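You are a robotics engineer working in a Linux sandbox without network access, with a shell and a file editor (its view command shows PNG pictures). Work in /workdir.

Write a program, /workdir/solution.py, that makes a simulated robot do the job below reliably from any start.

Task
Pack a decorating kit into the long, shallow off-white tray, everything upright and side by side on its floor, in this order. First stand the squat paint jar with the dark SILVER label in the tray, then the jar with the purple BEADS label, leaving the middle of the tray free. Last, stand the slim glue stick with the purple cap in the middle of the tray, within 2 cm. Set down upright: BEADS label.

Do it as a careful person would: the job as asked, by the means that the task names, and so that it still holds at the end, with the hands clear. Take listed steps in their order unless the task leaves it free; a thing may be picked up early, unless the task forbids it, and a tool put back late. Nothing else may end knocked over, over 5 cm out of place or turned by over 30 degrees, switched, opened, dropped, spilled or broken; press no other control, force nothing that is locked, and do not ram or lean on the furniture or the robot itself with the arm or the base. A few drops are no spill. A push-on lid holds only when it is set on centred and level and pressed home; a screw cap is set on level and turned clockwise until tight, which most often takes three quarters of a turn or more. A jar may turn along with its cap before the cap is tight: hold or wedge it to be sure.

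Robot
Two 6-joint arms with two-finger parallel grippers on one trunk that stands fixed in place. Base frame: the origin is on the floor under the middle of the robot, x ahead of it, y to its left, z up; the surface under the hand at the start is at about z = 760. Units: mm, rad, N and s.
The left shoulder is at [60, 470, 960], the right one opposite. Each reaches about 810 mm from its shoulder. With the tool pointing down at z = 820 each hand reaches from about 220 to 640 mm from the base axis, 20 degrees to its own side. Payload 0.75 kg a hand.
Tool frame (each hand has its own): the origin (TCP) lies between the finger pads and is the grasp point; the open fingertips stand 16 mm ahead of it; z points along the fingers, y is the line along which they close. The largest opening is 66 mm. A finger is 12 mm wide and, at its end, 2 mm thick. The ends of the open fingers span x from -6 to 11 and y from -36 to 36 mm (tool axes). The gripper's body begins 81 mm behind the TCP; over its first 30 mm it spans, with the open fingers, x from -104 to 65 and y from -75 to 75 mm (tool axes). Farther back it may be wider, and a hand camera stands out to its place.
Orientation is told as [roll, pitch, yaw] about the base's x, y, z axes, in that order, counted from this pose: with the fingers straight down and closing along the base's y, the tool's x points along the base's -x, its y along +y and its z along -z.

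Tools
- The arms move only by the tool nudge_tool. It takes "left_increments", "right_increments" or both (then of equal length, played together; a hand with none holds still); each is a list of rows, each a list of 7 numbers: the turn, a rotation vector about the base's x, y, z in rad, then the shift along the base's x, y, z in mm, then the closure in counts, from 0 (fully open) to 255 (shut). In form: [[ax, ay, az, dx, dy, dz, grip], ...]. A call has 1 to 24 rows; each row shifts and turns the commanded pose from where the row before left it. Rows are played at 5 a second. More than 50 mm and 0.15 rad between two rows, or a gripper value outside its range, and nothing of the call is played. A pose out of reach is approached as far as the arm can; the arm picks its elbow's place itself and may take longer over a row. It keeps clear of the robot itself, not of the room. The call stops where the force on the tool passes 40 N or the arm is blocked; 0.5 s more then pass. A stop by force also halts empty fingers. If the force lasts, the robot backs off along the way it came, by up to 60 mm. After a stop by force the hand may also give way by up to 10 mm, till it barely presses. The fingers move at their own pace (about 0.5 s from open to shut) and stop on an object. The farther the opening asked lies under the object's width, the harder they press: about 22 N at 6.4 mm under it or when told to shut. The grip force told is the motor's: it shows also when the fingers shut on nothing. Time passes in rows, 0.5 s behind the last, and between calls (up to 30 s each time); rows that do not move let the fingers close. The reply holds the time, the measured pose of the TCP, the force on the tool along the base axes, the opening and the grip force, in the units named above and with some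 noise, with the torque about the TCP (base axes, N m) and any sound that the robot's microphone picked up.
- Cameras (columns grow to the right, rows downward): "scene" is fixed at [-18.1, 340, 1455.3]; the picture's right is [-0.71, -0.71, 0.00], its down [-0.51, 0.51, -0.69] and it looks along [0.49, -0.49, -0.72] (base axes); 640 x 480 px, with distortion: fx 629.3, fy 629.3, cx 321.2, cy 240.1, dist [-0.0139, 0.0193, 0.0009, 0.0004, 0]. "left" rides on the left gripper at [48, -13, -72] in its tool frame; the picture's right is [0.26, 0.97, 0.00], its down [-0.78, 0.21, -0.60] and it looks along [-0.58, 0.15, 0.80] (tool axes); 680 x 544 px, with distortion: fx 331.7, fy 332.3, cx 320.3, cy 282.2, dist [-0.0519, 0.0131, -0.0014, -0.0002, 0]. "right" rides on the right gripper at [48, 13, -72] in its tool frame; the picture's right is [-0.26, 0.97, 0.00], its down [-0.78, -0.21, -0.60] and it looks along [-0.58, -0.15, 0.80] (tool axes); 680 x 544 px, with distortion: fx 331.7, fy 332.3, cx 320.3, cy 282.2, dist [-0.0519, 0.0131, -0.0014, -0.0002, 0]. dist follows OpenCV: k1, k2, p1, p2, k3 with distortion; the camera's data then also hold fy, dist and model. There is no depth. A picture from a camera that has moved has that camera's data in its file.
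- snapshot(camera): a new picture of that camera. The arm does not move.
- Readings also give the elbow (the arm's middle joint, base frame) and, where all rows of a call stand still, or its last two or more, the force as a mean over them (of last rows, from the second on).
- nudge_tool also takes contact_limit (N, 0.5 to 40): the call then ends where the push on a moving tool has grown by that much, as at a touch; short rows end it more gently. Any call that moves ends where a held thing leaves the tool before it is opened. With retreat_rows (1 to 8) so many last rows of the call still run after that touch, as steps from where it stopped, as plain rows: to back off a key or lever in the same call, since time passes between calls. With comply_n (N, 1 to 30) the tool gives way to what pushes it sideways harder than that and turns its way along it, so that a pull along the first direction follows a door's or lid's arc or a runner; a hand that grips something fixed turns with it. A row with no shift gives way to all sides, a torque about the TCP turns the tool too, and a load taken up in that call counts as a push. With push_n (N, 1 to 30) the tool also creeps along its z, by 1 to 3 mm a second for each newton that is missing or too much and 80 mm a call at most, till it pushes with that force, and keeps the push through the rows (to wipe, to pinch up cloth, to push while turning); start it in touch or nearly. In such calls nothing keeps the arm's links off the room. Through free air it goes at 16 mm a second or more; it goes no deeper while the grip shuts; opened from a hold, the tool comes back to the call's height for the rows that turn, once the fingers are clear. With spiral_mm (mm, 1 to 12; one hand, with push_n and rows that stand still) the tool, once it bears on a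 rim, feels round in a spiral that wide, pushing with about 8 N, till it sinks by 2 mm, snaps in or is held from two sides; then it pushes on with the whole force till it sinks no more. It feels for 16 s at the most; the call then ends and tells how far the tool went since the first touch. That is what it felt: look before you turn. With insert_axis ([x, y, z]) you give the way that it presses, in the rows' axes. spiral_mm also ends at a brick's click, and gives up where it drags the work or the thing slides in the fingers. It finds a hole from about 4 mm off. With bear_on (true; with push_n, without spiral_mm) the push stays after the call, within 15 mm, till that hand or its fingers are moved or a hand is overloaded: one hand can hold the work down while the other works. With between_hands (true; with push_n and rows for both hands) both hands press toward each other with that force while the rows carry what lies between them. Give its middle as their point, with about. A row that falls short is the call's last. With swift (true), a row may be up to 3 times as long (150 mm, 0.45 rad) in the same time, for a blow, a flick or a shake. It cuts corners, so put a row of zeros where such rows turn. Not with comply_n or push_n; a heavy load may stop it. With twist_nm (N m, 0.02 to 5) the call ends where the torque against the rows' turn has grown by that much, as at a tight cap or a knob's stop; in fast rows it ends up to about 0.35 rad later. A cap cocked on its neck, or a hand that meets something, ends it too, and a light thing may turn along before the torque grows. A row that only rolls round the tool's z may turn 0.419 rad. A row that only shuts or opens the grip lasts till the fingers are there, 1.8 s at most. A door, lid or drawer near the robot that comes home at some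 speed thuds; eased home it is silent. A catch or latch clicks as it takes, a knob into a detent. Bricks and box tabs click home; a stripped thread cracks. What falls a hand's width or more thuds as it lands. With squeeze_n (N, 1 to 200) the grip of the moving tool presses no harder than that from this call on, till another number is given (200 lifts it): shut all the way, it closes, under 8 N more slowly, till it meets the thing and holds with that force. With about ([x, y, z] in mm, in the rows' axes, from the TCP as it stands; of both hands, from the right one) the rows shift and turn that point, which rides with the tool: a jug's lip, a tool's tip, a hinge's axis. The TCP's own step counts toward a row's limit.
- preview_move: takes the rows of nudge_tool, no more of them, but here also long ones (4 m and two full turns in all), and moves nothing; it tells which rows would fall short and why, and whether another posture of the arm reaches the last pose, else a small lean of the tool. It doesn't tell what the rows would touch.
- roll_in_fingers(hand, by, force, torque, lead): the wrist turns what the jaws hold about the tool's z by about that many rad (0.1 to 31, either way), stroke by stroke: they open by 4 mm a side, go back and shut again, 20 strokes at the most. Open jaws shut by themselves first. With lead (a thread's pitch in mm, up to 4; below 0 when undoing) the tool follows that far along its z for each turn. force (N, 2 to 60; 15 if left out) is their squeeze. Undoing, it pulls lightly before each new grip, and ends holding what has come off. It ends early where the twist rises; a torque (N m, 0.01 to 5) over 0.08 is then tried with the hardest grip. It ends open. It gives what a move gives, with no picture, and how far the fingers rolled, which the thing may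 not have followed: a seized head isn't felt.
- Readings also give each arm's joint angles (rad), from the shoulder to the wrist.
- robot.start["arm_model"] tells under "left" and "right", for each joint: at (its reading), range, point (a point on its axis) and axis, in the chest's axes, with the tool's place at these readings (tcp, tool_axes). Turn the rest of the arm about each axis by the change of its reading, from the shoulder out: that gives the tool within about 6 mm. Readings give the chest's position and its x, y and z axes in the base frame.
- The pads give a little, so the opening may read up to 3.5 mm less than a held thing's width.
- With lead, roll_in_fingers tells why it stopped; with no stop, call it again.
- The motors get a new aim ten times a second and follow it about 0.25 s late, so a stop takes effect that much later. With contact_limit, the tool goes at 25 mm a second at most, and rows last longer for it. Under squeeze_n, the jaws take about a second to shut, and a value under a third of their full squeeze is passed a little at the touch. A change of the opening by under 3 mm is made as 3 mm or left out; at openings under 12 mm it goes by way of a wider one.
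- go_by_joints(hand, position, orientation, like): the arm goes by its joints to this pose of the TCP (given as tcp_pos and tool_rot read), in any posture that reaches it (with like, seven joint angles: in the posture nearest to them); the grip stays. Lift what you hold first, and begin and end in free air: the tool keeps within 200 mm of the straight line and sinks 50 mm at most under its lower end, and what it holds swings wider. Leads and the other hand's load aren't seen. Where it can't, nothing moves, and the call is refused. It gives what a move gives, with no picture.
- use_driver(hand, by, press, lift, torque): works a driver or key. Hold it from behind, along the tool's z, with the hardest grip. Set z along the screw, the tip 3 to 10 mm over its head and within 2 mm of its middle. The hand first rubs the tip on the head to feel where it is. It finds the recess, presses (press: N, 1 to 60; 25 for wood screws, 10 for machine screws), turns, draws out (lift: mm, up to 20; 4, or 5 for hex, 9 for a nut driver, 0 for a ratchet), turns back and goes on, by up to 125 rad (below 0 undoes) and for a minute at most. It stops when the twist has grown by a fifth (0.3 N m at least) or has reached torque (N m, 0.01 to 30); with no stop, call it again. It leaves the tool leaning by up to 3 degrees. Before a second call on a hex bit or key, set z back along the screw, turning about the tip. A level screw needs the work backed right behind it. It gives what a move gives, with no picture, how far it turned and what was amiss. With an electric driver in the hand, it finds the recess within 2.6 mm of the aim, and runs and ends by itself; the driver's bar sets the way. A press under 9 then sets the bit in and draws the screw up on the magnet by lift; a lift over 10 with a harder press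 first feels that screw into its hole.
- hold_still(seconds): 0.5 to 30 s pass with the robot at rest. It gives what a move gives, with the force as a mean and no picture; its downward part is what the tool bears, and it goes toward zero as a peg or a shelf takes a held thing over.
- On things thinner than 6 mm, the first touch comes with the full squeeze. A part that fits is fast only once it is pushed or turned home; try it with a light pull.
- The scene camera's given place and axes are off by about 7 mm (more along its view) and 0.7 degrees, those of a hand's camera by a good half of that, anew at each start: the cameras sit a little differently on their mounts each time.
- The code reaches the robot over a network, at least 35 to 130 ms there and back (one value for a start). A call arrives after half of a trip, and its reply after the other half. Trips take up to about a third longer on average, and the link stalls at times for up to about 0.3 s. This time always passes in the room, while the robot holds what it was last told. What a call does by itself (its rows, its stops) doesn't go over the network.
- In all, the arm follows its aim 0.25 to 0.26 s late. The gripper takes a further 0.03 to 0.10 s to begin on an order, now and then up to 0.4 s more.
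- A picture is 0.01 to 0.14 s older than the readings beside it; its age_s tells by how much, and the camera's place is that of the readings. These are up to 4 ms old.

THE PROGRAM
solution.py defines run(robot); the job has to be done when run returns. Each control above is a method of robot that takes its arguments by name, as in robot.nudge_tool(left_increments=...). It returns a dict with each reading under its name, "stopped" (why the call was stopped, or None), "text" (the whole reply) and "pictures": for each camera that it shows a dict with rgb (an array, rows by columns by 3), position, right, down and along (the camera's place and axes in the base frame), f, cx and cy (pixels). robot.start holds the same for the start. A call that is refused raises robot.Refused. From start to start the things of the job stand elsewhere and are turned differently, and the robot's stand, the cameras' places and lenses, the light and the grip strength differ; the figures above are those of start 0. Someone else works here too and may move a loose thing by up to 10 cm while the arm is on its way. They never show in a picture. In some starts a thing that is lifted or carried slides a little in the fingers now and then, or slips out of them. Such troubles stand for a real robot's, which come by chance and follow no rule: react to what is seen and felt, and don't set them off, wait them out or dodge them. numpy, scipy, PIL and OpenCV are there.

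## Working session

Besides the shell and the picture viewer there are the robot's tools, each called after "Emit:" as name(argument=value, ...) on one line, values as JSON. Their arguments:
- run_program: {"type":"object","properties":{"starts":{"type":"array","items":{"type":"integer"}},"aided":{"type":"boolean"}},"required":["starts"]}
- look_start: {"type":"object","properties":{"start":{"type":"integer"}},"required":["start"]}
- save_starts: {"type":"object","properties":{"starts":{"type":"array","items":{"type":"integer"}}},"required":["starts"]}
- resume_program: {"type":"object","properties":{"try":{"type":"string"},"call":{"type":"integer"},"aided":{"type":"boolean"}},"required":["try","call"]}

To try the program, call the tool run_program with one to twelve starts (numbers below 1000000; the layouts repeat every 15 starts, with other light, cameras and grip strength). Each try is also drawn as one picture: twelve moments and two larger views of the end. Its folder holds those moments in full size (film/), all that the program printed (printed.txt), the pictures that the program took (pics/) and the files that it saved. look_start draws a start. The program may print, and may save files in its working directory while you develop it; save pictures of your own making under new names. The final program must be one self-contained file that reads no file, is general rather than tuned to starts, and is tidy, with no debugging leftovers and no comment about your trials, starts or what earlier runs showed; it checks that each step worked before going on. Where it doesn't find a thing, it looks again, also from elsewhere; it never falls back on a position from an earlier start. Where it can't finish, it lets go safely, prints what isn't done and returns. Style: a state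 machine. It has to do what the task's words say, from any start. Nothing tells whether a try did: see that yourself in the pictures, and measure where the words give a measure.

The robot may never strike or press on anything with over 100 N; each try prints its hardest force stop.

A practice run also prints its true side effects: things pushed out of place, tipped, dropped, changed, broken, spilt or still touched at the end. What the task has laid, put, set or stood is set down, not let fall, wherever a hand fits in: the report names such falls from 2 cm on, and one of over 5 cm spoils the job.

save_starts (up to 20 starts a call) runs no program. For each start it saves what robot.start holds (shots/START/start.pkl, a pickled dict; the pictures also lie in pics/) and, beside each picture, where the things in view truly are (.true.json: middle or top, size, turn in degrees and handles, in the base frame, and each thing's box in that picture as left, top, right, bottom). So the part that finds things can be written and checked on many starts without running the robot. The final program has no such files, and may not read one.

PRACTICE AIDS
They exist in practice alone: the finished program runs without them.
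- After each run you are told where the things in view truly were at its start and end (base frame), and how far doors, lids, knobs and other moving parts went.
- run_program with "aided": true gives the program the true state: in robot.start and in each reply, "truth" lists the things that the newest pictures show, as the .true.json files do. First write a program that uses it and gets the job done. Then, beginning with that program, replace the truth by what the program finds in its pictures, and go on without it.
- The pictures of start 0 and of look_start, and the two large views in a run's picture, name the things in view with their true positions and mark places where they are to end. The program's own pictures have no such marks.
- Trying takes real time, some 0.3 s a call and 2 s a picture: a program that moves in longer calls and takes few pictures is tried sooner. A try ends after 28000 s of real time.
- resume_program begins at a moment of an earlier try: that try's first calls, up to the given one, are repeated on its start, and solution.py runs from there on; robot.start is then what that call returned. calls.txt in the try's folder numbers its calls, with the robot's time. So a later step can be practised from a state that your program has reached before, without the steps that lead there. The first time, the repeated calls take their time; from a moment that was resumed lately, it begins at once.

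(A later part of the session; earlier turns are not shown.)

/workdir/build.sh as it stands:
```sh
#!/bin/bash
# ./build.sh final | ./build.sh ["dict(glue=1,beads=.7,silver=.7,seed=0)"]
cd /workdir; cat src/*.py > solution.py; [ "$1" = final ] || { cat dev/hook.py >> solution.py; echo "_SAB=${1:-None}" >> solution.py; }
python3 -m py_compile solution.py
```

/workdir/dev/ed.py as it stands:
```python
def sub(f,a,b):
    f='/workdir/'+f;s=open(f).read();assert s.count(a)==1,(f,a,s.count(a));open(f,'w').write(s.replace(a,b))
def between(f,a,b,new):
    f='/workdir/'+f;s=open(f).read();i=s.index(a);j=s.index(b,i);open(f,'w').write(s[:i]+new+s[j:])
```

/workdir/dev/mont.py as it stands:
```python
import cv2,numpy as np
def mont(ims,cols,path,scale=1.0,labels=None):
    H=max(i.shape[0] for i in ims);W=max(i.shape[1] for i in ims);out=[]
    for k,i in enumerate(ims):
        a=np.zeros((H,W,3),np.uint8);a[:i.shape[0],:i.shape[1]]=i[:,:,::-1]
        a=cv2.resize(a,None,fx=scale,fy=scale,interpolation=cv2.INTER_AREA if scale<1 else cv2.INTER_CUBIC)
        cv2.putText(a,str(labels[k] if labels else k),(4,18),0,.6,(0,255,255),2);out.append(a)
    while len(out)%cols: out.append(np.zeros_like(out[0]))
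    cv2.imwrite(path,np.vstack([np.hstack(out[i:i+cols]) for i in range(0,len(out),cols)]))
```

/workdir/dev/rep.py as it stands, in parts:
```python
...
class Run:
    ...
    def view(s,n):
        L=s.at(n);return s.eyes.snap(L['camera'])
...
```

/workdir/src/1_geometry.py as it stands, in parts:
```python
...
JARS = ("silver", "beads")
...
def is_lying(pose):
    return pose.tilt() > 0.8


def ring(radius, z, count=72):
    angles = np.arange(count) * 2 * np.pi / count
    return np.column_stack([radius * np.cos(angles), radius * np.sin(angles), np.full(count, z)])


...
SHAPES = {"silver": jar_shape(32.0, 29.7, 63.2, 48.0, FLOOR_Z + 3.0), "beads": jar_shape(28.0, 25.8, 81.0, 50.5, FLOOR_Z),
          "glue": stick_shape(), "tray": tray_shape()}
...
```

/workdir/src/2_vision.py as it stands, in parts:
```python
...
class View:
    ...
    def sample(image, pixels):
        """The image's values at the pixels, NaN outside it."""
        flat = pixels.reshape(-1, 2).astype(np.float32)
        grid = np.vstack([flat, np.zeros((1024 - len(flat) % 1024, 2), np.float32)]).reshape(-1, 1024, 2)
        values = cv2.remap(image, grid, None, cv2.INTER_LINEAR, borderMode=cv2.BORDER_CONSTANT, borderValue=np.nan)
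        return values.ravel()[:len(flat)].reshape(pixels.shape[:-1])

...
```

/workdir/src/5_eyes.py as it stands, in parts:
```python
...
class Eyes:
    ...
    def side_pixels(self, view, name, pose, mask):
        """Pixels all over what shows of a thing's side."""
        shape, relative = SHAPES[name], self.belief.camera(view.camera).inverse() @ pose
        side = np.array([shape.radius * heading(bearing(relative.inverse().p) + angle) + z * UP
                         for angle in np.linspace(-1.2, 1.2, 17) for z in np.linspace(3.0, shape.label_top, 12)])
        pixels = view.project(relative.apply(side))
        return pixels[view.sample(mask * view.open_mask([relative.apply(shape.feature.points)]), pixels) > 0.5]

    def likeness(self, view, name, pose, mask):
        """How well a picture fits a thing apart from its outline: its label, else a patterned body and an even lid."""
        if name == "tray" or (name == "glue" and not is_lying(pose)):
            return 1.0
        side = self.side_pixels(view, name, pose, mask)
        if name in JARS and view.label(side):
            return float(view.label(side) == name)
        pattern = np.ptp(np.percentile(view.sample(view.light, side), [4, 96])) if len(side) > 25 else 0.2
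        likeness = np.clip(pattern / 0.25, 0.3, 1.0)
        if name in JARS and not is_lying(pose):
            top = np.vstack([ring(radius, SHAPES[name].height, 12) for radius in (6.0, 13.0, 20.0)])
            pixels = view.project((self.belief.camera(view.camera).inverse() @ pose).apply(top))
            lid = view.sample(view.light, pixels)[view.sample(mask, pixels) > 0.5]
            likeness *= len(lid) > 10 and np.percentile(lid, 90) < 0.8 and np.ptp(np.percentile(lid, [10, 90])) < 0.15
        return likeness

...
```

```bash
cd /workdir && cat src/7_job.py
```

```text
# ---------------------------------------------------------------- the job

MOST_STATES = 300
MOST_APPROACHES = 10  # for each thing
WARY_APPROACHES = 4  # from this one on, a thing is taken even where the hand's camera can't make it out
MOST_TRIES = 6  # to bring a held thing to its place
MOST_LOOKOUTS = 12  # in one search
MOST_STOPS = 12


def other(hand):
    return HANDS[hand == HANDS[0]]


class Job:
    """The state machine. Each state is a method that returns the next state, or None at the end.

    survey -> search -> scout -> plan -> approach -> grasp -> lift -> carry -> hover -> lower -> release -> withdraw
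    -> search and on to the next thing, till plan leads to inspect and finish. A step that fails leads back to search
    with an empty hand, or to carry or set_aside with a full one; a stopped move leads to recover.
    """

    def __init__(self, robot):
        self.robot = robot
        self.arms = {hand: Arm(robot, hand) for hand in HANDS}
        self.eyes = Eyes(robot, self.arms)
        self.belief = self.eyes.belief
        self.planner = Planner(self.arms, self.belief)
        self.name, self.leg, self.hand = ORDER[0], Leg(), HANDS[0]
        self.doubtful, self.parked, self.visited = set(), set(), []
        self.approaches = Counter()
        self.tries = self.stops = self.inspections = 0

    def run(self):
        state = self.survey
        for _ in range(MOST_STATES):
            try:
                state = state()
            except (MotionStopped, self.robot.Refused) as stop:
                print(f"A move ended early: {stop}")
                self.stops += 1
                for arm in self.arms.values():
                    arm.command = None
                state = self.recover if self.stops < MOST_STOPS else self.finish
            if state is None:
                return
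        self.finish()

    # moves

    def move(self, hand, poses, step):
        """Take the tool through poses in rows of about this length, easing into the last one."""
        arm, error = self.arms[hand], self.belief.joint_error(hand)
        samples, q, path = [self.belief.pose(hand)], arm.q + error, []
        for pose in poses:
            if np.linalg.norm(pose.p - samples[-1].p) > 1.0 or pose is poses[-1]:
                samples += samples[-1].steps_to(pose, step, step / 220)
        if step > 10.0:
            samples[-1:] = [samples[-2].toward(samples[-1], share) for share in (0.6, 0.88, 1.0)]
        for pose in samples[1:]:
            q = arm.solve(pose, q)
            path.append(q - error)
        self.hand = hand
        self.parked.discard(hand)
        arm.follow(path)

    def travel(self, hand, goal):
        """Go up, across above all the things, and down. Where the wrist would come out straight, lean less on the way."""
        start = self.belief.pose(hand)
        level = max(TRAVEL_Z, min(start.p[2], goal.p[2]))
        way = [pose.shifted(max(0.0, level - pose.p[2]) * UP) for pose in (start, goal)]
        bends = [self.arms[hand].posture(pose)[2] for pose in [way[0]] + way[0].steps_to(way[1], 20.0, 0.05)]
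        if min(bends) < min(0.45, bends[0], bends[-1]) - 0.03:
            middle = way[0].toward(way[1], np.argmin(bends) / (len(bends) - 1))
            way.insert(1, Pose(turn(0.5 * middle.R[:, 1]) @ middle.R, middle.p))
        self.move(hand, way + [goal], 30.0)

    def park(self, hand):
        if hand not in self.parked:
            arm = self.arms[hand]
            yaw = -0.15 * np.sign(arm.shoulder[1])
            self.travel(hand, Pose(tool_axes(yaw, 0.0), arm.shoulder + 250.0 * heading(yaw) + 60.0 * UP))
            self.parked.add(hand)

    def align(self, goal, point, way, axis, tolerance):
        """Trim waist and wrist till a point of the tool, going along a way, will meet its goal: above all along an axis."""
        arm, joints = self.arms[self.hand], [Arm.WAIST, Arm.WRIST]
        weights = np.array([unit(np.cross(way, np.cross(axis, UP))), 0.6 * unit(np.cross(way, axis)), 0.2 * unit(way)])
        for _ in range(5):
            tool, points, axes = arm.chain(arm.q + self.belief.joint_error(self.hand))
            here = tool.apply(point)
            error = weights @ (goal - here) * [1.0, 1.0, 0.0]
            effects = weights @ np.cross(axes[joints], here - points[joints]).T
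            changes = np.linalg.solve(effects.T @ effects + 1500.0 * np.eye(2), effects.T @ error)
            gain = np.linalg.norm(error) - np.linalg.norm(error - effects @ changes)
            if abs(error[0]) < tolerance and (abs(error[1]) < 0.6 * (tolerance + 1.6) or gain < 0.8):
                return
            changes = {joint: np.clip(change, -0.04, 0.04) for joint, change, effect in zip(joints, changes, effects.T)
                       if abs(change) * np.linalg.norm(effect) > 0.35}
            if changes:
                arm.trim(changes)

    def raise_held(self, height):
        """Lift the held thing straight up till its lowest point is this high over the table."""
        lowest = self.belief.pose(self.name).apply(SHAPES[self.name].body)[:, 2].min()
        if lowest < TABLE_Z + height - 8.0:
            self.move(self.hand, [self.belief.pose(self.hand).shifted((TABLE_Z + height - lowest) * UP)], 9.0)

    # what is known

    def look(self, camera, skip=()):
        """A thing that is found in a new place stays in doubt till another picture shows it there."""
        results = self.eyes.look(camera, self.doubtful, skip)
        self.doubtful -= {name for name, result in results.items() if result == SEEN}
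        self.doubtful |= {name for name in SHAPES if not self.belief.knows(name)}
        return results

    def look_while_holding(self, skip=()):
        if not self.is_gripping():
            raise MotionStopped(f"{TITLES[self.name]} has left the fingers")
        return self.look(self.hand, skip)

    def is_gripping(self):
        arm = self.arms[self.hand]
        return arm.opening == 0.0 and -5.0 < arm.gap - SHAPES[self.name].grip_width < 5.0

    def is_held(self):
        return self.belief.knows(self.name) and self.belief.holder[self.name] is not None

    def off_seat(self, name):
        """How far a thing's foot is from its seat: along the tray, across it and above."""
        return self.belief.pose("tray").R.T @ (self.belief.pose(name).p - self.planner.seat(name))

    def is_packed(self, name):
        if not (self.belief.knows(name) and self.belief.knows("tray")) or self.belief.holder[name]:
            return False
        leeway = [8.0, 10.0, 4.5] if name == "glue" else [6.5, 7.0, 4.5]
        return np.all(np.abs(self.off_seat(name)) < leeway) and self.belief.pose(name).tilt() < 0.17

    def note_failure(self):
        self.planner.failed.append((self.name, self.leg.hand, self.leg.pick_yaw))

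    def grip(self):
        return grip_pose(self.name, self.belief.pose(self.name), self.leg.pick_yaw, self.leg.lean)

    def goal(self):
        return self.planner.seat(self.name) if self.leg.spot is None else self.leg.spot

    def holding_at(self, foot):
        """The tool's pose that holds the thing upright with its foot at a place."""
        held = self.belief.pose(self.hand).inverse() @ self.belief.pose(self.name)
        axes = tool_axes(self.leg.place_yaw, self.leg.lean)
        axes = turn(np.cross(axes @ held.R[:, 2], UP)) @ axes
        return Pose(axes, foot - axes @ held.p)

    def hover_pose(self):
        """The tool's pose from which the shoulder alone lowers the held thing onto its place."""
        arm, entry = self.arms[self.hand], self.holding_at(self.goal() + 3.0 * UP)
        angle = (TABLE_Z + HOVER_HEIGHT - self.goal()[2] - 3.0) / flat_length(self.goal() - arm.shoulder)
        return arm.chain(arm.solve(entry, arm.q) - angle * np.eye(6)[Arm.SHOULDER])[0]

    def trouble_on_the_way(self):
        """Look with a full hand; gives the state that deals with what has changed, if anything has."""
        results = self.look_while_holding()
        if self.leg.spot is None and results["tray"] in (HIDDEN, MISSING):
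            from_above = self.look("scene")["tray"]
            if from_above in (SEEN, MOVED):
                results["tray"] = from_above
        if self.leg.spot is None and MISSING in (results["tray"], results[self.name]):
            return self.set_aside
        return self.carry if MOVED in results.values() else None

    # states with an empty hand

    def survey(self):
        """Calibrate the hands' cameras and find the kit in the first picture."""
        for hand in HANDS:
            self.eyes.calibrate_fingers(self.eyes.first_views[hand])
        self.doubtful = set(SHAPES) - self.eyes.discover(self.eyes.first_views["scene"], SHAPES)
        return self.search

    def search(self):
        """With the hands out of the way, look from above for the things in doubt."""
        if self.doubtful:
            for hand in (self.hand, other(self.hand)):
                self.park(hand)
            self.look("scene")
        self.visited = []
        return self.scout

    def scout(self):
        """Look with a hand's camera, from one viewpoint after another, till no thing is in doubt."""
        known = [name for name in SHAPES if self.belief.knows(name)]
        places = [self.belief.pose(name).p for name in known if name in self.doubtful] + list(self.eyes.lost_at.values())
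        if self.doubtful - set(known):
            places += [self.belief.pose(name).p for name in reversed(known)][:2]
            places += [arm.shoulder + 450.0 * heading(-0.5 * np.sign(arm.shoulder[1])) for arm in self.arms.values()]
        for hand, lookout in self.planner.lookouts(places):
            if self.doubtful and len(self.visited) < MOST_LOOKOUTS and all(flat_length(lookout.p - p) > 45.0 for p in self.visited):
                self.visited.append(lookout.p)
                self.park(other(hand))
                self.arms[hand].opening = FULL_GAP
                self.travel(hand, lookout)
                self.look(hand)
                return self.scout
        self.doubtful.clear()
        for name in known:
            self.planner.first_places.setdefault(name, self.belief.pose(name).p)
        return self.plan

    def plan(self):
        """Take the first thing that isn't in its place, and choose how to move it."""
        name = next((name for name in ORDER if not self.is_packed(name)), None)
        if name is None:
            return self.inspect
        self.name = name
        self.approaches[name] += 1
        if not (self.belief.knows(name) and self.belief.knows("tray")) or self.approaches[name] > MOST_APPROACHES:
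            return self.finish
        if name == "silver" and not self.is_packed("beads"):
            self.planner.choose_ends()
        self.leg = self.planner.next_leg(name)
        if self.leg.cost < np.inf:
            return self.approach
        self.approaches[name] += 2
        self.eyes.lose(name)
        self.doubtful |= {name, "tray"}
        return self.search

    def approach(self):
        """Come up to the thing along the fingers, with a look at each stop."""
        name, hand = self.name, self.leg.hand
        self.park(other(hand))
        self.arms[hand].opening = FULL_GAP
        self.travel(hand, drawn_back(self.grip(), STAND_OFF))
        self.doubtful.add(name)
        for distance in (60.0, 30.0, None):
            results = self.look(hand)
            if MOVED in results.values() and self.belief.knows(name):
                return self.plan
            if results[name] == MISSING or (name in self.doubtful and self.approaches[name] < WARY_APPROACHES):
                self.note_failure()
                return self.withdraw
            if distance:
                self.arms[hand].opening = opening_for(name, 16.0)
                self.move(hand, [drawn_back(self.grip(), distance)], 10.0)
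        return self.grasp

    def grasp(self):
        """Bring the fingers round the lid or cap and shut them."""
        name, hand, shape = self.name, self.hand, SHAPES[self.name]
        arm, grip = self.arms[hand], self.grip()
        room = (arm.opening - shape.grip_width) / 2
        self.align(grip.apply(PINCH), PINCH, grip.R[:, 2], grip.R[:, 1], 0.27 * room)
        self.move(hand, [grip], 7.0)
        if self.look(hand)[name] in (SEEN, HIDDEN):
            miss = self.belief.pose(hand).inverse().apply(self.grip().apply(PINCH)) - PINCH
            if np.all(np.abs(miss) < [5.5, room + 1.0, 5.0]):
                arm.set_opening(0.0)
        if not self.is_gripping():
            self.note_failure()
            return self.withdraw
        self.eyes.take_hold(name, hand)
        self.tries = 0
        return self.lift

    def withdraw(self):
        """Open the fingers, draw them back or else up, and look at what they leave."""
        arm = self.arms[self.hand]
        if arm.opening == 0.0:
            arm.set_opening(opening_for(self.name, 10.0))
        self.doubtful.add(self.name)
        start = self.belief.pose(self.hand)
        end = drawn_back(start, STAND_OFF)
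        if self.planner.strain(self.hand, end) == np.inf:
            end = start.shifted(STAND_OFF * UP)
        if start.p[2] < TRAVEL_Z:
            self.move(self.hand, [start.toward(end, 0.4)], 8.0)
            arm.opening = FULL_GAP
            self.move(self.hand, [end], 20.0)
        self.look(self.hand)
        return self.search

    # states with a full hand

    def lift(self):
        """Lift the thing a little, and see how it hangs and what stands round it."""
        self.look_while_holding()
        self.raise_held(CARRY_HEIGHT)
        self.look("scene")
        self.look_while_holding()
        return self.lay_aside if self.leg.laying else self.carry

    def lay_aside(self):
        """Take a lying thing to where it is to lie another way round."""
        way = self.planner.carry_way(self.hand, self.name, self.leg.laying.shifted(CARRY_HEIGHT * UP), np.zeros(3))
        self.move(self.hand, way, 20.0)
        self.look_while_holding()
        return self.put_down

    def carry(self):
        """Carry the thing to its place, turning it upright if it lay."""
        name, hand, leg = self.name, self.hand, self.leg
        self.tries += 1
        self.raise_held(CARRY_HEIGHT)
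        cost, place_yaw = self.planner.arrival(hand, name, leg.lean, self.belief.pose(hand).shifted(-CARRY_HEIGHT * UP),
                                               self.goal(), self.planner.obstacles(name), leg.spot is not None)
        if self.tries > MOST_TRIES or cost == np.inf:
            return self.set_aside
        leg.place_yaw = place_yaw
        above = np.array([*self.goal()[:2], FLOOR_Z + CARRY_HEIGHT])
        gate = self.belief.pose("tray").R[:, 1] if leg.spot is None else np.zeros(3)
        self.move(hand, self.planner.carry_way(hand, name, self.holding_at(above), gate), 20.0)
        trouble = self.trouble_on_the_way()
        if not trouble and flat_length(self.belief.pose(name).p - self.goal()) > 15.0:
            self.move(hand, [self.holding_at(np.array([*self.goal()[:2], above[2]]))], 9.0)
            trouble = self.trouble_on_the_way()
        return trouble or self.hover

    def hover(self):
        """Centre the thing just above the tray's rim."""
        name, hand = self.name, self.hand
        self.move(hand, [self.hover_pose()], 7.0)
        trouble = self.trouble_on_the_way()
        if trouble or self.leg.spot is not None:
            return trouble or self.lower
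        foot = (self.belief.pose(hand).inverse() @ self.belief.pose(name)).p
        if flat_length(self.hover_pose().apply(foot) - self.belief.pose(name).p) > 9.0:
            return self.carry
        tolerance = {"silver": 0.8, "beads": 1.2, "glue": 2.0}[name]
        entry = self.goal() + 3.0 * UP
        self.align(entry, foot, entry - self.hover_pose().apply(foot), self.belief.pose("tray").R[:, 1], tolerance)
        return self.trouble_on_the_way() or self.lower

    def lower(self):
        """Lower the thing till it stands; where it is left too high or off its seat, it rests on the rim."""
        name, arm = self.name, self.arms[self.hand]
        for _ in range(2):
            foot = self.belief.pose(name).p
            arm.dip((foot[2] - self.goal()[2] + 3.5) / flat_length(foot - arm.shoulder))
            self.look_while_holding(skip=set(SHAPES) - {name})
            if self.belief.pose(name).p[2] < self.goal()[2] + 2.2:
                break
        if self.leg.spot is not None:
            return self.release
        seated = np.all(np.abs(self.off_seat(name)) < ([5.0, 7.0, 3.0] if name == "glue" else [4.0, 4.5, 3.0]))
        self.belief.loosen("tray", [2.0, 2.0, 0.0, 0.0, 0.0, 0.02])
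        return self.release if seated else self.carry

    def release(self):
        """Let go of the thing where it stands."""
        name = self.name
        foot = self.belief.pose(name).p
        self.arms[self.hand].set_opening(opening_for(name, 10.0))
        if self.leg.spot is None:
            for packed in filter(self.is_packed, ORDER):
                self.belief.loosen(packed, [1.5, 1.5, 0.3, 0.01, 0.01, 0.0])
            self.belief.put(name, upright([*foot[:2], self.goal()[2]]), [2.0, 2.0, 1.5, 0.04, 0.04, 0.0])
        else:
            self.belief.put(name, upright([*foot[:2], TABLE_Z]), [3.0, 3.0, 0.0, 0.0, 0.0, 0.0])
        return self.withdraw

    def set_aside(self):
        """The place can't be reached this way: stand the thing on the table, to begin afresh."""
        name, hand, foot = self.name, self.hand, self.belief.pose(self.name).p
        self.note_failure()
        self.doubtful.add("tray")
        start, obstacles = self.belief.pose(hand).shifted(-CARRY_HEIGHT * UP), self.planner.obstacles(name)
        spots = [spot for spot in self.planner.free_spots(name)
                 if self.planner.arrival(hand, name, self.leg.lean, start, spot, obstacles, True)[0] < np.inf]
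        if spots and self.tries <= MOST_TRIES + (self.leg.spot is None):
            self.leg.spot, self.tries = min(spots, key=lambda spot: flat_length(spot - foot)), MOST_TRIES - 2
            return self.carry
        return self.put_down

    def put_down(self):
        """Lower the thing straight down, as it is, and let go."""
        arm, body = self.arms[self.hand], self.belief.pose(self.name).apply(SHAPES[self.name].body)
        self.move(self.hand, [self.belief.pose(self.hand).shifted((TABLE_Z - body[:, 2].min()) * UP)], 5.0)
        arm.set_opening(opening_for(self.name, 10.0))
        self.eyes.lose(self.name)
        return self.withdraw

    # states for either

    def recover(self):
        """After a stopped move: go on with what is still held, or else look for it."""
        self.doubtful.add("tray")
        self.arms[self.hand].anchor()
        if self.is_held() and self.is_gripping():
            return self.lift
        if self.is_held():
            print(f"Lost hold of {TITLES[self.name]}; looking for it.")
            self.eyes.lose(self.name)
        return self.withdraw

    def inspect(self):
        """With the hands out of the way, see that everything still stands in the tray."""
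        for hand in (self.hand, other(self.hand)):
            self.park(hand)
        self.doubtful = {name for name, result in self.look("scene").items() if result in (MISSING, MOVED)}
        self.inspections += 1
        return self.search if self.doubtful and self.inspections < 3 and self.inspections % 2 else self.finish

    def finish(self):
        """Leave the hands empty and clear, and tell what is and isn't done."""
        steps = [self.put_down, self.withdraw] if self.is_held() and self.is_gripping() else []
        for step in steps + [partial(self.park, self.hand), partial(self.park, other(self.hand))]:
            with suppress(MotionStopped, self.robot.Refused):
                step()
        undone = [TITLES[name] for name in ORDER if not self.is_packed(name)]
        unseen = [TITLES[name] for name in SHAPES if not self.belief.knows(name)]
        if unseen:
            print(f"Not found: {', '.join(unseen)}.")
        print(f"Not done: {', '.join(undone)} not standing in place in the tray." if undone else "The kit is packed.")


def run(robot):
    Job(robot).run()
```

```bash
cd /workdir && cat dev/hook.py dev/s.py dev/ed.py dev/t_find.py dev/m.py dev/moves.py
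```

```text
# ======== dev hook (not in the final file)
import pickle as _pk, time as _tm, traceback as _tb
_N=dict(silver='silver paint jar',beads='bead jar',glue='glue stick',tray='emblem tray')
_G=dict(job=None,truth=None,n=0,out=[],log=[],looks=[],fits={})
np.set_printoptions(precision=1,suppress=True,linewidth=220)
def _p(*a): _G['out'].append(' '.join(str(x) for x in a))
def _truth(n):
    for t in _G['truth'] or []:
        if t['name']==_N[n] and 'centre' in t and 'foot_top_z' in t: return t
def _sabotage(k,kw):
    j=_G['job']
    if k!='nudge_tool' or not _SAB or _G.get('state')!='CARRY' or j.name in _G.setdefault('done',set()): return
    key=list(kw)[0];rows=kw[key]
    if len(rows)<6: return
    rng=_G.setdefault('rng',np.random.default_rng(int(abs(1000*np.sum(j.robot.start['left_tcp_pos'])))+_SAB.get('seed',0)))
    _G['done'].add(j.name)
    if rng.random()>_SAB.get(j.name,0): return
    n=int(len(rows)*rng.uniform(*_SAB.get('span',(.2,.95))));g=int(255*(1-min(66,SHAPES[j.name].grip_width+14)/66))
    if _SAB.get('tip'):
        a=heading(rng.uniform(0,6.283))*.13;kw[key]=rows[:n]+[[*a.tolist(),0,0,1,255]]*(3 if j.name=='glue' else 5)+[[0]*6+[255]]*2+[[0]*6+[0]]*3+[[0,0,0,0,0,15,0]]*2;return True
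    kw[key]=rows[:n]+[r[:6]+[g] for r in (rows[n:]+[[0]*7]*3)[:3]]
    return True
class _Rb:
    def __init__(s,r): s.r=r;s.start=r.start;s.Refused=r.Refused;_G['truth']=r.start.get('truth');_G['log'].append(('start',{},s.pack(r.start)))
    def pack(s,r):
        r=dict(r);r['pictures']={c:{**p,'rgb':cv2.imencode('.png',p['rgb'])[1]} for c,p in r.get('pictures',{}).items()};return r
    def __getattr__(s,k):
        def f(**kw):
            fake=_sabotage(k,kw)
            r=getattr(s.r,k)(**kw)
            if fake and not r['stopped']: r=dict(r);r['stopped']='INJECTED drop'
            _G['n']+=1;_G['log'].append((k,kw,s.pack(r)))
            if r.get('truth'): _G['truth']=r['truth']
            if r.get('stopped'): _p('   #%d STOPPED'%_G['n'],r['stopped'],'gaps',r['left_finger_gap'],r['right_finger_gap'])
            ex=[l for l in r['text'].split('\n') if k!='snapshot' and not l.startswith(('t:','left_','right_','chest','left joints','right joints','truth','stopped'))]
            if ex: _p('   #%d TEXT'%_G['n'],' / '.join(ex)[:300])
            return r
        return f
def _wrap(cls,name,after=None,before=None):
    o=getattr(cls,name)
    def f(s,*a,**k):
        if before: before(s,*a,**k)
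        r=o(s,*a,**k)
        if after: after(s,r,*a,**k)
        return r
    f.__name__=name;setattr(cls,name,f)
def _rel():
    j=_G['job'];B=j.belief;s=''
    if not B.knows(j.name): return s
    h=j.hand;P=B.pose(j.name);T=B.pose(h);ih=T.inverse().apply(P.apply(SHAPES[j.name].grip_z*UP))-PINCH
    s+=f' inhand{ih} gap{j.arms[h].gap}'
    if B.knows('tray'): s+=f" intray{B.pose('tray').inverse().apply(P.p)} tilt{np.degrees(P.tilt()):.1f}"
    return s
def _tru():
    j=_G['job'];s='';t,y=_truth(j.name),_truth('tray')
    if t and y:
        d=turn(-np.radians(y['yaw'])*UP)@(np.array(t['centre'])-y['centre'])
        if j.belief.knows('tray'): d=d*np.sign(j.belief.pose('tray').R[:,0]@heading(np.radians(y['yaw'])))
        s+=f" TRUE{d[:2]} z{t['foot_top_z'][0]-760:.0f} t{t['tilt']} tray{y['centre'][:2]},{y['yaw']:.0f},t{y['tilt']}"
    elif t: s+=f" TRUEat{t['centre']} t{t['tilt']}"
    return s
def _overlay(view,eyes,res):
    B=eyes.belief;im=cv2.imdecode(_G['log'][-1][2]['pictures'][view.camera]['rgb'],1)[:,:,::-1].copy()
    cam=B.camera(view.camera).inverse()
    for n in SHAPES:
        if B.knows(n):
            m=eyes.mask(view,n);o=view.outline(SHAPES[n].feature,cam@B.pose(n))
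            for u,k in zip(o.pixels[::2],view.sample(m,o.pixels[::2]) if len(o) else []):
                if np.abs(u).max()<3000: cv2.circle(im,tuple(np.round(u).astype(int)),1,{SEEN:(0,255,0),MOVED:(0,255,255),HIDDEN:(255,255,0),MISSING:(0,0,255)}[res[n]] if k>.5 else (255,120,0),-1)
            if n!='tray':
                u=view.project((cam@B.pose(n)).p)
                if np.abs(u).max()<3000: cv2.drawMarker(im,tuple(np.round(u).astype(int)),(255,0,255),0,8)
    cv2.imwrite('o_%03d.jpg'%_G['n'],im,[1,88])
def _prelook(s,camera,doubtful,skip):
    B=s.belief;_G['t0']=_tm.process_time()
    _G['looks'].append(dict(n=_G['n']+1,camera=camera,doubtful=set(doubtful),skip=set(skip),x=B.x.copy(),P=B.P.copy(),base={k:(v.R,v.p) for k,v in B.base.items()},holder=dict(B.holder),
      last_q=dict(B.last_q),q={h:a.q for h,a in s.arms.items()},gap={h:a.gap for h,a in s.arms.items()},lost=dict(s.lost_at),unc=set(s.uncalibrated)))
def _look(s,r,camera,*a,**k):
    t=_tm.process_time()-_G['t0'];_overlay(_G['view'],s,r);_G['looks'][-1]['res']=dict(r)
    _p('   #%d look'%_G['n'],camera[0] if camera!='scene' else 'S',' '.join(f"{n[0]}:{v[:4]}{_G['fits'].get(n,('',''))[1]}" for n,v in r.items() if v!=HIDDEN or n in _G['fits']),_rel(),_tru(),'%.0fs'%t if t>2 else '')
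def _snap(s,r,*a): _G['view']=r;_G['fits']={}
def _fit(s,r,view,name,*a,**k):
    if name not in _G['fits'] or r.merit()>_G['fits'][name][0]: _G['fits'][name]=(r.merit(),'(%.2f/%d/%.0f)'%(r.support,r.inliers,r.surprise))
def _move(s,r,hand,poses,*a,**k):
    T=s.belief.pose(hand);R=turn(-bearing(T.p-s.arms[hand].shoulder)*UP)
    _p('   #%d move'%_G['n'],hand[0],poses[-1].p,'err(r,t,z)',R@(T.p-poses[-1].p),'lead',np.round(1000*s.arms[hand].lead()).astype(int))
def _trim(s,r,ch): _p('   #%d trim'%_G['n'],{k:round(1000*float(v),1) for k,v in ch.items()},'got',np.round(1000*(s.q-_G['q0'])).astype(int))
def _q0(s,*a): _G['q0']=s.q.copy()
_wrap(Eyes,'look',_look,_prelook);_wrap(Eyes,'snap',_snap);_wrap(Belief,'fit',_fit);_wrap(Job,'move',_move);_wrap(Arm,'trim',_trim,_q0)
_wrap(Arm,'dip',lambda s,r,a:_p('   #%d dip'%_G['n'],round(1000*a),'got',np.round(1000*(s.q-_G['q0'])).astype(int),_rel()),_q0)
for _s in 'survey search scout plan approach grasp withdraw lift lay_aside carry hover lower release set_aside put_down recover inspect finish'.split():
    _wrap(Job,_s,before=lambda s,_s=_s:_G.update(state=_s.upper()) or _p(_s.upper(),s.name,(f'{s.leg.hand} c{s.leg.cost:.1f} lean{np.degrees(s.leg.lean):.0f} yaw{np.degrees(s.leg.pick_yaw):.0f}/{np.degrees(s.leg.place_yaw):.0f} spot{s.leg.spot}' if _s=='approach' else sorted(s.doubtful) if _s in ('search','scout') else '')))
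def run(robot):
    try:
        _G['job']=Job(_Rb(robot));_G['job'].run()
    except BaseException:
        _p(_tb.format_exc());print(_tb.format_exc()[-400:])
    open('dbg.txt','w').write('\n'.join(_G['out'])+'\n');_pk.dump(_G['log'],open('log.pkl','wb'));_pk.dump(_G['looks'],open('looks.pkl','wb'))
# short digest of runs: python3 dev/s.py 009 010 ...
import sys,glob,re
AB=dict(SURVEY='',SEARCH='',SCOUT='',PLAN='',APPROACH='A',GRASP='g',WITHDRAW='w',LIFT='l',LAY_ASIDE='[LAY]',CARRY='c',HOVER='h',LOWER='d',RELEASE='R',SET_ASIDE='[ASIDE]',PUT_DOWN='[PUTDOWN]',RECOVER='[RECOVER]',INSPECT=' I',FINISH='F')
for a in sys.argv[1:]:
  for d in sorted(glob.glob(f'/workdir/runs/{a}*')):
    L=open(d+'/dbg.txt').read().split('\n');seq='';notes=[]
    for k,l in enumerate(L):
        w=l.split(' ')
        if w[0] in AB:
            seq+=(' '+w[1][0].upper()+w[2][0]+w[4][4:]+('*' if 'None' not in l else '')+':' if w[0]=='APPROACH' else '?!'[w[0]=='SCOUT']+''.join(x[0] for x in eval(l[l.index('['):])) if w[0] in('SEARCH','SCOUT') and '[]' not in l else AB[w[0]])
            if w[0]=='RELEASE':
                m=re.search(r'intray\[(.*?)\]',L[k-1])
                if m: seq+='(%s)'%','.join('%.0f'%float(x) for x in m.group(1).split())
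        elif 'STOPPED' in l or 'TEXT' in l or 'Error' in l: notes.append(l.strip().replace('the held thing left the tool; the commanded pose is now the measured one','SLIP')[:110])
        elif ' look ' in l and (':move' in l or ':miss' in l): seq+='{%s%s %s}'%(w[3][1:],w[5] if w[5]=='S' else '',' '.join(x[0]+x[2:4] for x in re.findall(r'\w:(?:move|miss)',l)))
    print(d.split('/')[-1][4:],seq)
    for n in notes: print('     ',n)
def sub(f,a,b):
    f='/workdir/'+f;s=open(f).read();assert s.count(a)==1,(f,a,s.count(a));open(f,'w').write(s.replace(a,b))
def between(f,a,b,new):
    f='/workdir/'+f;s=open(f).read();i=s.index(a);j=s.index(b,i);open(f,'w').write(s[:i]+new+s[j:])
import sys,pickle,json,time,glob
exec(''.join(open(f).read() for f in sorted(glob.glob('/workdir/src/[1-5]*.py'))))
np.set_printoptions(precision=0,suppress=True,linewidth=200)
NAMES=dict(silver='silver paint jar',beads='bead jar',glue='glue stick',tray='emblem tray')
class Rb: Refused=KeyError
oc=Eyes.candidates;C={}
def cand(s,v,n,*a): C[n]=oc(s,v,n,*a);return C[n]
Eyes.candidates=cand
for i in map(int,sys.argv[1:]):
    s=pickle.load(open(f'/workdir/shots/{i}/start.pkl','rb'));rb=Rb();rb.start=s
    T={t['name']:np.array(t['centre']) for t in json.load(open(f'/workdir/shots/{i%15}/pics/000_scene.true.json'))['things'] if 'centre' in t}
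    T.update({t['name']:np.array(t['centre']) for t in json.load(open(f'/workdir/shots/{i}/pics/000_scene.true.json'))['things'] if 'centre' in t})
    e=Eyes(rb,{h:Arm(rb,h) for h in HANDS});V=e.first_views;t=time.time();[e.calibrate_fingers(V[h]) for h in HANDS];ok=[h not in e.uncalibrated for h in HANDS];e.discover(V['scene'],list(SHAPES));B=e.belief
    out=f'{i}: {"" if all(ok) else ok}';bad=not all(ok)
    for n in SHAPES:
        g=[m for m,p in C[n] if flat_length(p.p-T[NAMES[n]])<40];f=[m for m,p in C[n] if flat_length(p.p-T[NAMES[n]])>=40]
        st='' if B.knows(n) and flat_length(B.pose(n).p-T[NAMES[n]])<40 else '!WRONG' if B.knows(n) else '!NONE'
        out+=f' {n[0]}{max(g,default=0):.2f}/{max(f,default=0):.2f}{st}';bad|=bool(st) or max(f,default=0)>.47 or max(g,default=0)<.5
    out+=''.join(f' {n[0]}@{p.p[:2]}' for n in SHAPES for m,p in C[n] if m>.47 and flat_length(p.p-T[NAMES[n]])>=40)
    if bad: print(out,f'{time.time()-t:.0f}s',flush=True)
import sys,cv2,glob
sys.path.insert(0,'/workdir/dev')
from mont import mont
d=sys.argv[1];ns=sys.argv[2].split(',');sc=float(sys.argv[3]) if len(sys.argv)>3 else .6;cols=int(sys.argv[4]) if len(sys.argv)>4 else 3
d=glob.glob(f'/workdir/runs/{d}*')[0]
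mont([cv2.imread(f'{d}/o_{int(n):03d}.jpg')[:,:,::-1] for n in ns],cols,'/workdir/m.png',sc,ns)
import sys,glob,pickle,numpy as np
for a in sys.argv[1:]:
  for d in sorted(glob.glob(f'/workdir/runs/{a}*')):
    L=pickle.load(open(d+'/log.pkl','rb'));last={};out=[]
    for k,(c,kw,r) in enumerate(L):
        for t in r.get('truth') or []:
            if 'foot_top_z' not in t or 'lid' in t['name']: continue
            p=np.array(t['centre']);n=t['name']
            if n in last and np.linalg.norm(p-last[n][1])>12 and t['foot_top_z'][0]<762 and last[n][2]<762: out.append((n,last[n][0],k,last[n][1].tolist(),p.tolist(),t['yaw'],t['tilt']))
            last[n]=(k,p,t['foot_top_z'][0])
    print(d.split('/')[-1],out)
```

```bash
cd /workdir && python3 -c "
import cv2,json,sys
sys.path.insert(0,'dev')
from mont import mont
ims=[cv2.imread(f'shots/{i}/pics/000_scene.png')[:,:,::-1] for i in (27,57,15,19,49,30)]
mont(ims,3,'m.png',1.0,['27','57','15','19','49','30'])
for i in (27,15,19):
    print(i,[(t['name'],t.get('centre'),t.get('size')) for t in json.load(open(f'shots/{i}/pics/000_scene.true.json'))['things']])
"
```

```text
27 [('silver paint jar', [430.0, 790.0, 790.0], [64.0, 64.0, 60.0]), ('emblem tray', None, [152.0, 56.0]), ('bead jar', [430.0, 490.0, 799.0], [56.0, 56.0, 78.0]), ('glue stick', [269.0, 680.0, 808.0], [25.0, 24.0, 97.0]), ('bead jar lid', [430.0, 490.0, 835.0], [52.0, 52.0, 13.0]), ('press screw', [600.0, 275.0, 1000.0], None), ('press yoke', [615.0, 275.0, 870.0], None), ('press platen', [615.0, 275.0, 844.0], None), ('emblem tray', [578.0, 636.0, 766.0], [170.0, 70.0, 12.0])]
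15 [('silver paint jar', [430.0, 190.0, 790.0], [64.0, 64.0, 60.0]), ('emblem tray', None, [152.0, 56.0]), ('bead jar', [430.0, -110.0, 799.0], [56.0, 56.0, 78.0]), ('glue stick', [334.0, 77.0, 808.0], [25.0, 24.0, 97.0]), ('bead jar lid', [430.0, -110.0, 835.0], [52.0, 52.0, 13.0]), ('silver paint jar lid', [430.0, 190.0, 817.0], [60.0, 59.0, 13.0]), ('emblem tray', [476.0, 39.0, 766.0], [170.0, 70.0, 12.0]), ('press screw', [600.0, -325.0, 1000.0], None), ('press yoke', [615.0, -325.0, 870.0], None), ('press platen', [615.0, -325.0, 844.0], None), ('glue jar lid', [725.0, 15.0, 817.0], [60.0, 59.0, 13.0]), ('glue brush', [751.0, -84.0, 848.0], [16.0, 10.0, 178.0]), ('glue brush pot', [735.0, -75.0, 802.0], [54.0, 54.0, 85.0]), ('glue jar', [725.0, 15.0, 790.0], [64.0, 64.0, 60.0]), ('iron weight', [745.0, -175.0, 796.0], [62.0, 62.0, 72.0])]
19 [('silver paint jar', [430.0, 240.0, 790.0], [64.0, 64.0, 60.0]), ('emblem tray', None, [152.0, 56.0]), ('bead jar', [430.0, -60.0, 799.0], [56.0, 56.0, 78.0]), ('glue stick', [433.0, 32.0, 808.0], [25.0, 24.0, 97.0]), ('bead jar lid', [430.0, -60.0, 835.0], [52.0, 52.0, 13.0]), ('silver paint jar lid', [430.0, 240.0, 817.0], [60.0, 59.0, 13.0]), ('press screw', [600.0, -275.0, 1000.0], None), ('press yoke', [615.0, -275.0, 870.0], None), ('emblem tray', [568.0, 122.0, 766.0], [170.0, 70.0, 12.0]), ('press platen', [615.0, -275.0, 844.0], None)]
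```

View /workdir/m.png

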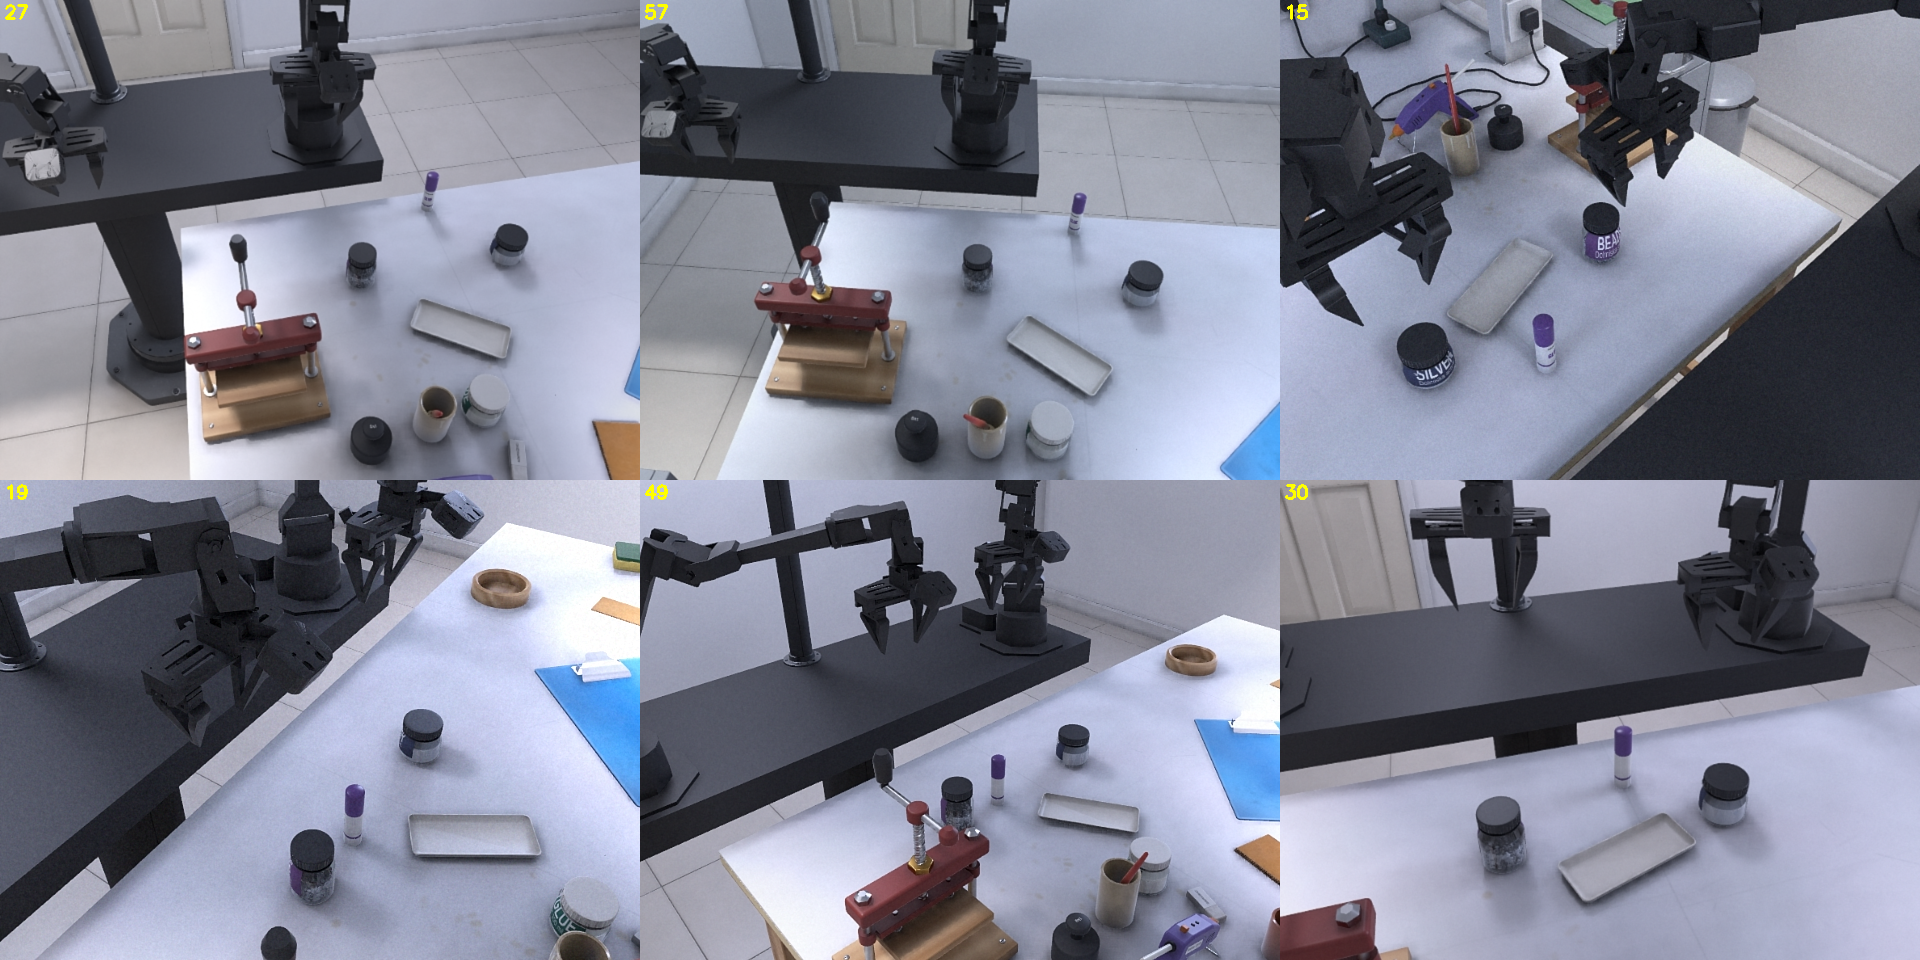

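```bash
cd /workdir && python3 - <<'E'
import sys;sys.path.insert(0,'dev')
from ed import *
between('src/5_eyes.py','''        """How well a picture fits a thing apart''','''            top = np.vstack([ring(radius, SHAPES''','''        """How well a picture fits a thing apart from its outline: a patterned body, and its label or else an even lid."""
        if name == "tray" or (name == "glue" and not is_lying(pose)):
            return 1.0
        side = self.side_pixels(view, name, pose, mask)
        label = view.label(side) if name in JARS else None
        pattern = np.ptp(np.percentile(view.sample(view.light, side), [4, 96])) if len(side) > 25 else 0.2
        likeness = np.clip(pattern / 0.25, 0.3, 1.0) * (label in (None, name))
        if name in JARS and not label and not is_lying(pose):
''')
E
export OMP_NUM_THREADS=1; (python3 dev/t_find.py $(seq 0 29) > /tmp/a.txt &  python3 dev/t_find.py $(seq 30 59) > /tmp/b.txt; wait); cat /tmp/a.txt /tmp/b.txt; ./build.sh
```

```text
9:  s0.89/0.00 b0.93/0.00 g0.96/0.00 t0.61/0.52 t@[ 637. -259.] 7s
15:  s0.97/0.54 b0.98/0.47 g0.84/0.00 t0.77/0.00 s@[ 740. -154.] b@[ 621. -186.] 6s
17:  s0.99/0.53 b0.99/0.33 g0.91/0.00 t0.91/0.00 s@[ 731. -121.] 5s
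19:  s0.98/0.47 b0.99/0.53 g0.87/0.00 t0.57/0.00 s@[ 536. 1061.] b@[ 537. 1020.] 6s
22:  s0.00/0.00!NONE b0.98/0.28 g0.75/0.00 t0.57/0.00 7s
27:  s0.97/0.82 b0.99/0.44 g0.88/0.00 t0.86/0.16 s@[742. 423.] 5s
30:  s0.63/0.00 b0.00/0.60!NONE g0.50/0.00 t0.85/0.00 b@[449. 169.] 8s
35:  s0.94/0.00 b0.97/0.00 g0.81/0.00 t0.72/0.50 t@[ 607. -312.] 7s
41:  s0.99/0.00 b0.98/0.34 g0.96/0.00 t0.65/0.48 t@[ 671. -320.] 7s
48:  s0.92/0.00 b0.94/0.30 g0.88/0.00 t0.88/0.62 t@[ 604. -322.] 6s
49:  s0.96/0.48 b0.97/0.46 g0.92/0.00 t0.75/0.00 s@[382. 798.] s@[385. 788.] 5s
50:  s0.95/0.39 b0.98/0.00 g0.50/0.00 t0.80/0.57 t@[ 552. -340.] 7s
57:  s0.96/0.66 b0.99/0.42 g0.84/0.00 t0.89/0.22 s@[766. 417.] 5s
```

```bash
cd /workdir && python3 - <<'E'
import sys;sys.path.insert(0,'dev')
from ed import *
sub('src/5_eyes.py','a patterned body, and its label or else an even lid.','a patterned body, its label and an even lid.')
sub('src/5_eyes.py','if name in JARS and not label and not is_lying(pose):','if name in JARS and not is_lying(pose):')
sub('src/5_eyes.py','''            likeness *= len(lid) > 10 and np.percentile(lid, 90) < 0.8 and np.ptp(np.percentile(lid, [10, 90])) < 0.15
''','''            if len(lid) <= 10 or np.percentile(lid, 90) > 0.8 or np.ptp(np.percentile(lid, [10, 90])) > 0.15:
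                likeness *= 0.55 if label else 0.0
''')
E
export OMP_NUM_THREADS=1; (python3 dev/t_find.py $(seq 0 29) > /tmp/a.txt &  python3 dev/t_find.py $(seq 30 59) > /tmp/b.txt; wait); cat /tmp/a.txt /tmp/b.txt; ./build.sh; tail -1 solution.py
```

```text
9:  s0.89/0.00 b0.93/0.00 g0.96/0.00 t0.61/0.52 t@[ 637. -259.] 7s
15:  s0.97/0.54 b0.98/0.47 g0.84/0.00 t0.77/0.00 s@[ 740. -154.] b@[ 621. -186.] 7s
17:  s0.99/0.53 b0.99/0.33 g0.91/0.00 t0.91/0.00 s@[ 731. -121.] 5s
19:  s0.98/0.47 b0.99/0.53 g0.87/0.00 t0.57/0.00 s@[ 536. 1061.] b@[ 537. 1020.] 7s
22:  s0.00/0.00!NONE b0.98/0.28 g0.75/0.00 t0.57/0.00 7s
27:  s0.97/0.82 b0.99/0.44 g0.88/0.00 t0.86/0.16 s@[742. 423.] 5s
30:  s0.63/0.00 b0.00/0.60!NONE g0.50/0.00 t0.85/0.00 b@[449. 169.] 9s
35:  s0.94/0.00 b0.97/0.00 g0.81/0.00 t0.72/0.50 t@[ 607. -312.] 7s
41:  s0.99/0.00 b0.98/0.34 g0.96/0.00 t0.65/0.48 t@[ 671. -320.] 7s
48:  s0.92/0.00 b0.94/0.30 g0.88/0.00 t0.88/0.62 t@[ 604. -322.] 7s
49:  s0.96/0.48 b0.97/0.46 g0.92/0.00 t0.75/0.00 s@[382. 798.] s@[385. 788.] 5s
50:  s0.95/0.39 b0.98/0.00 g0.50/0.00 t0.80/0.57 t@[ 552. -340.] 7s
57:  s0.96/0.66 b0.99/0.42 g0.84/0.00 t0.89/0.22 s@[766. 417.] 5s
_SAB=None
```

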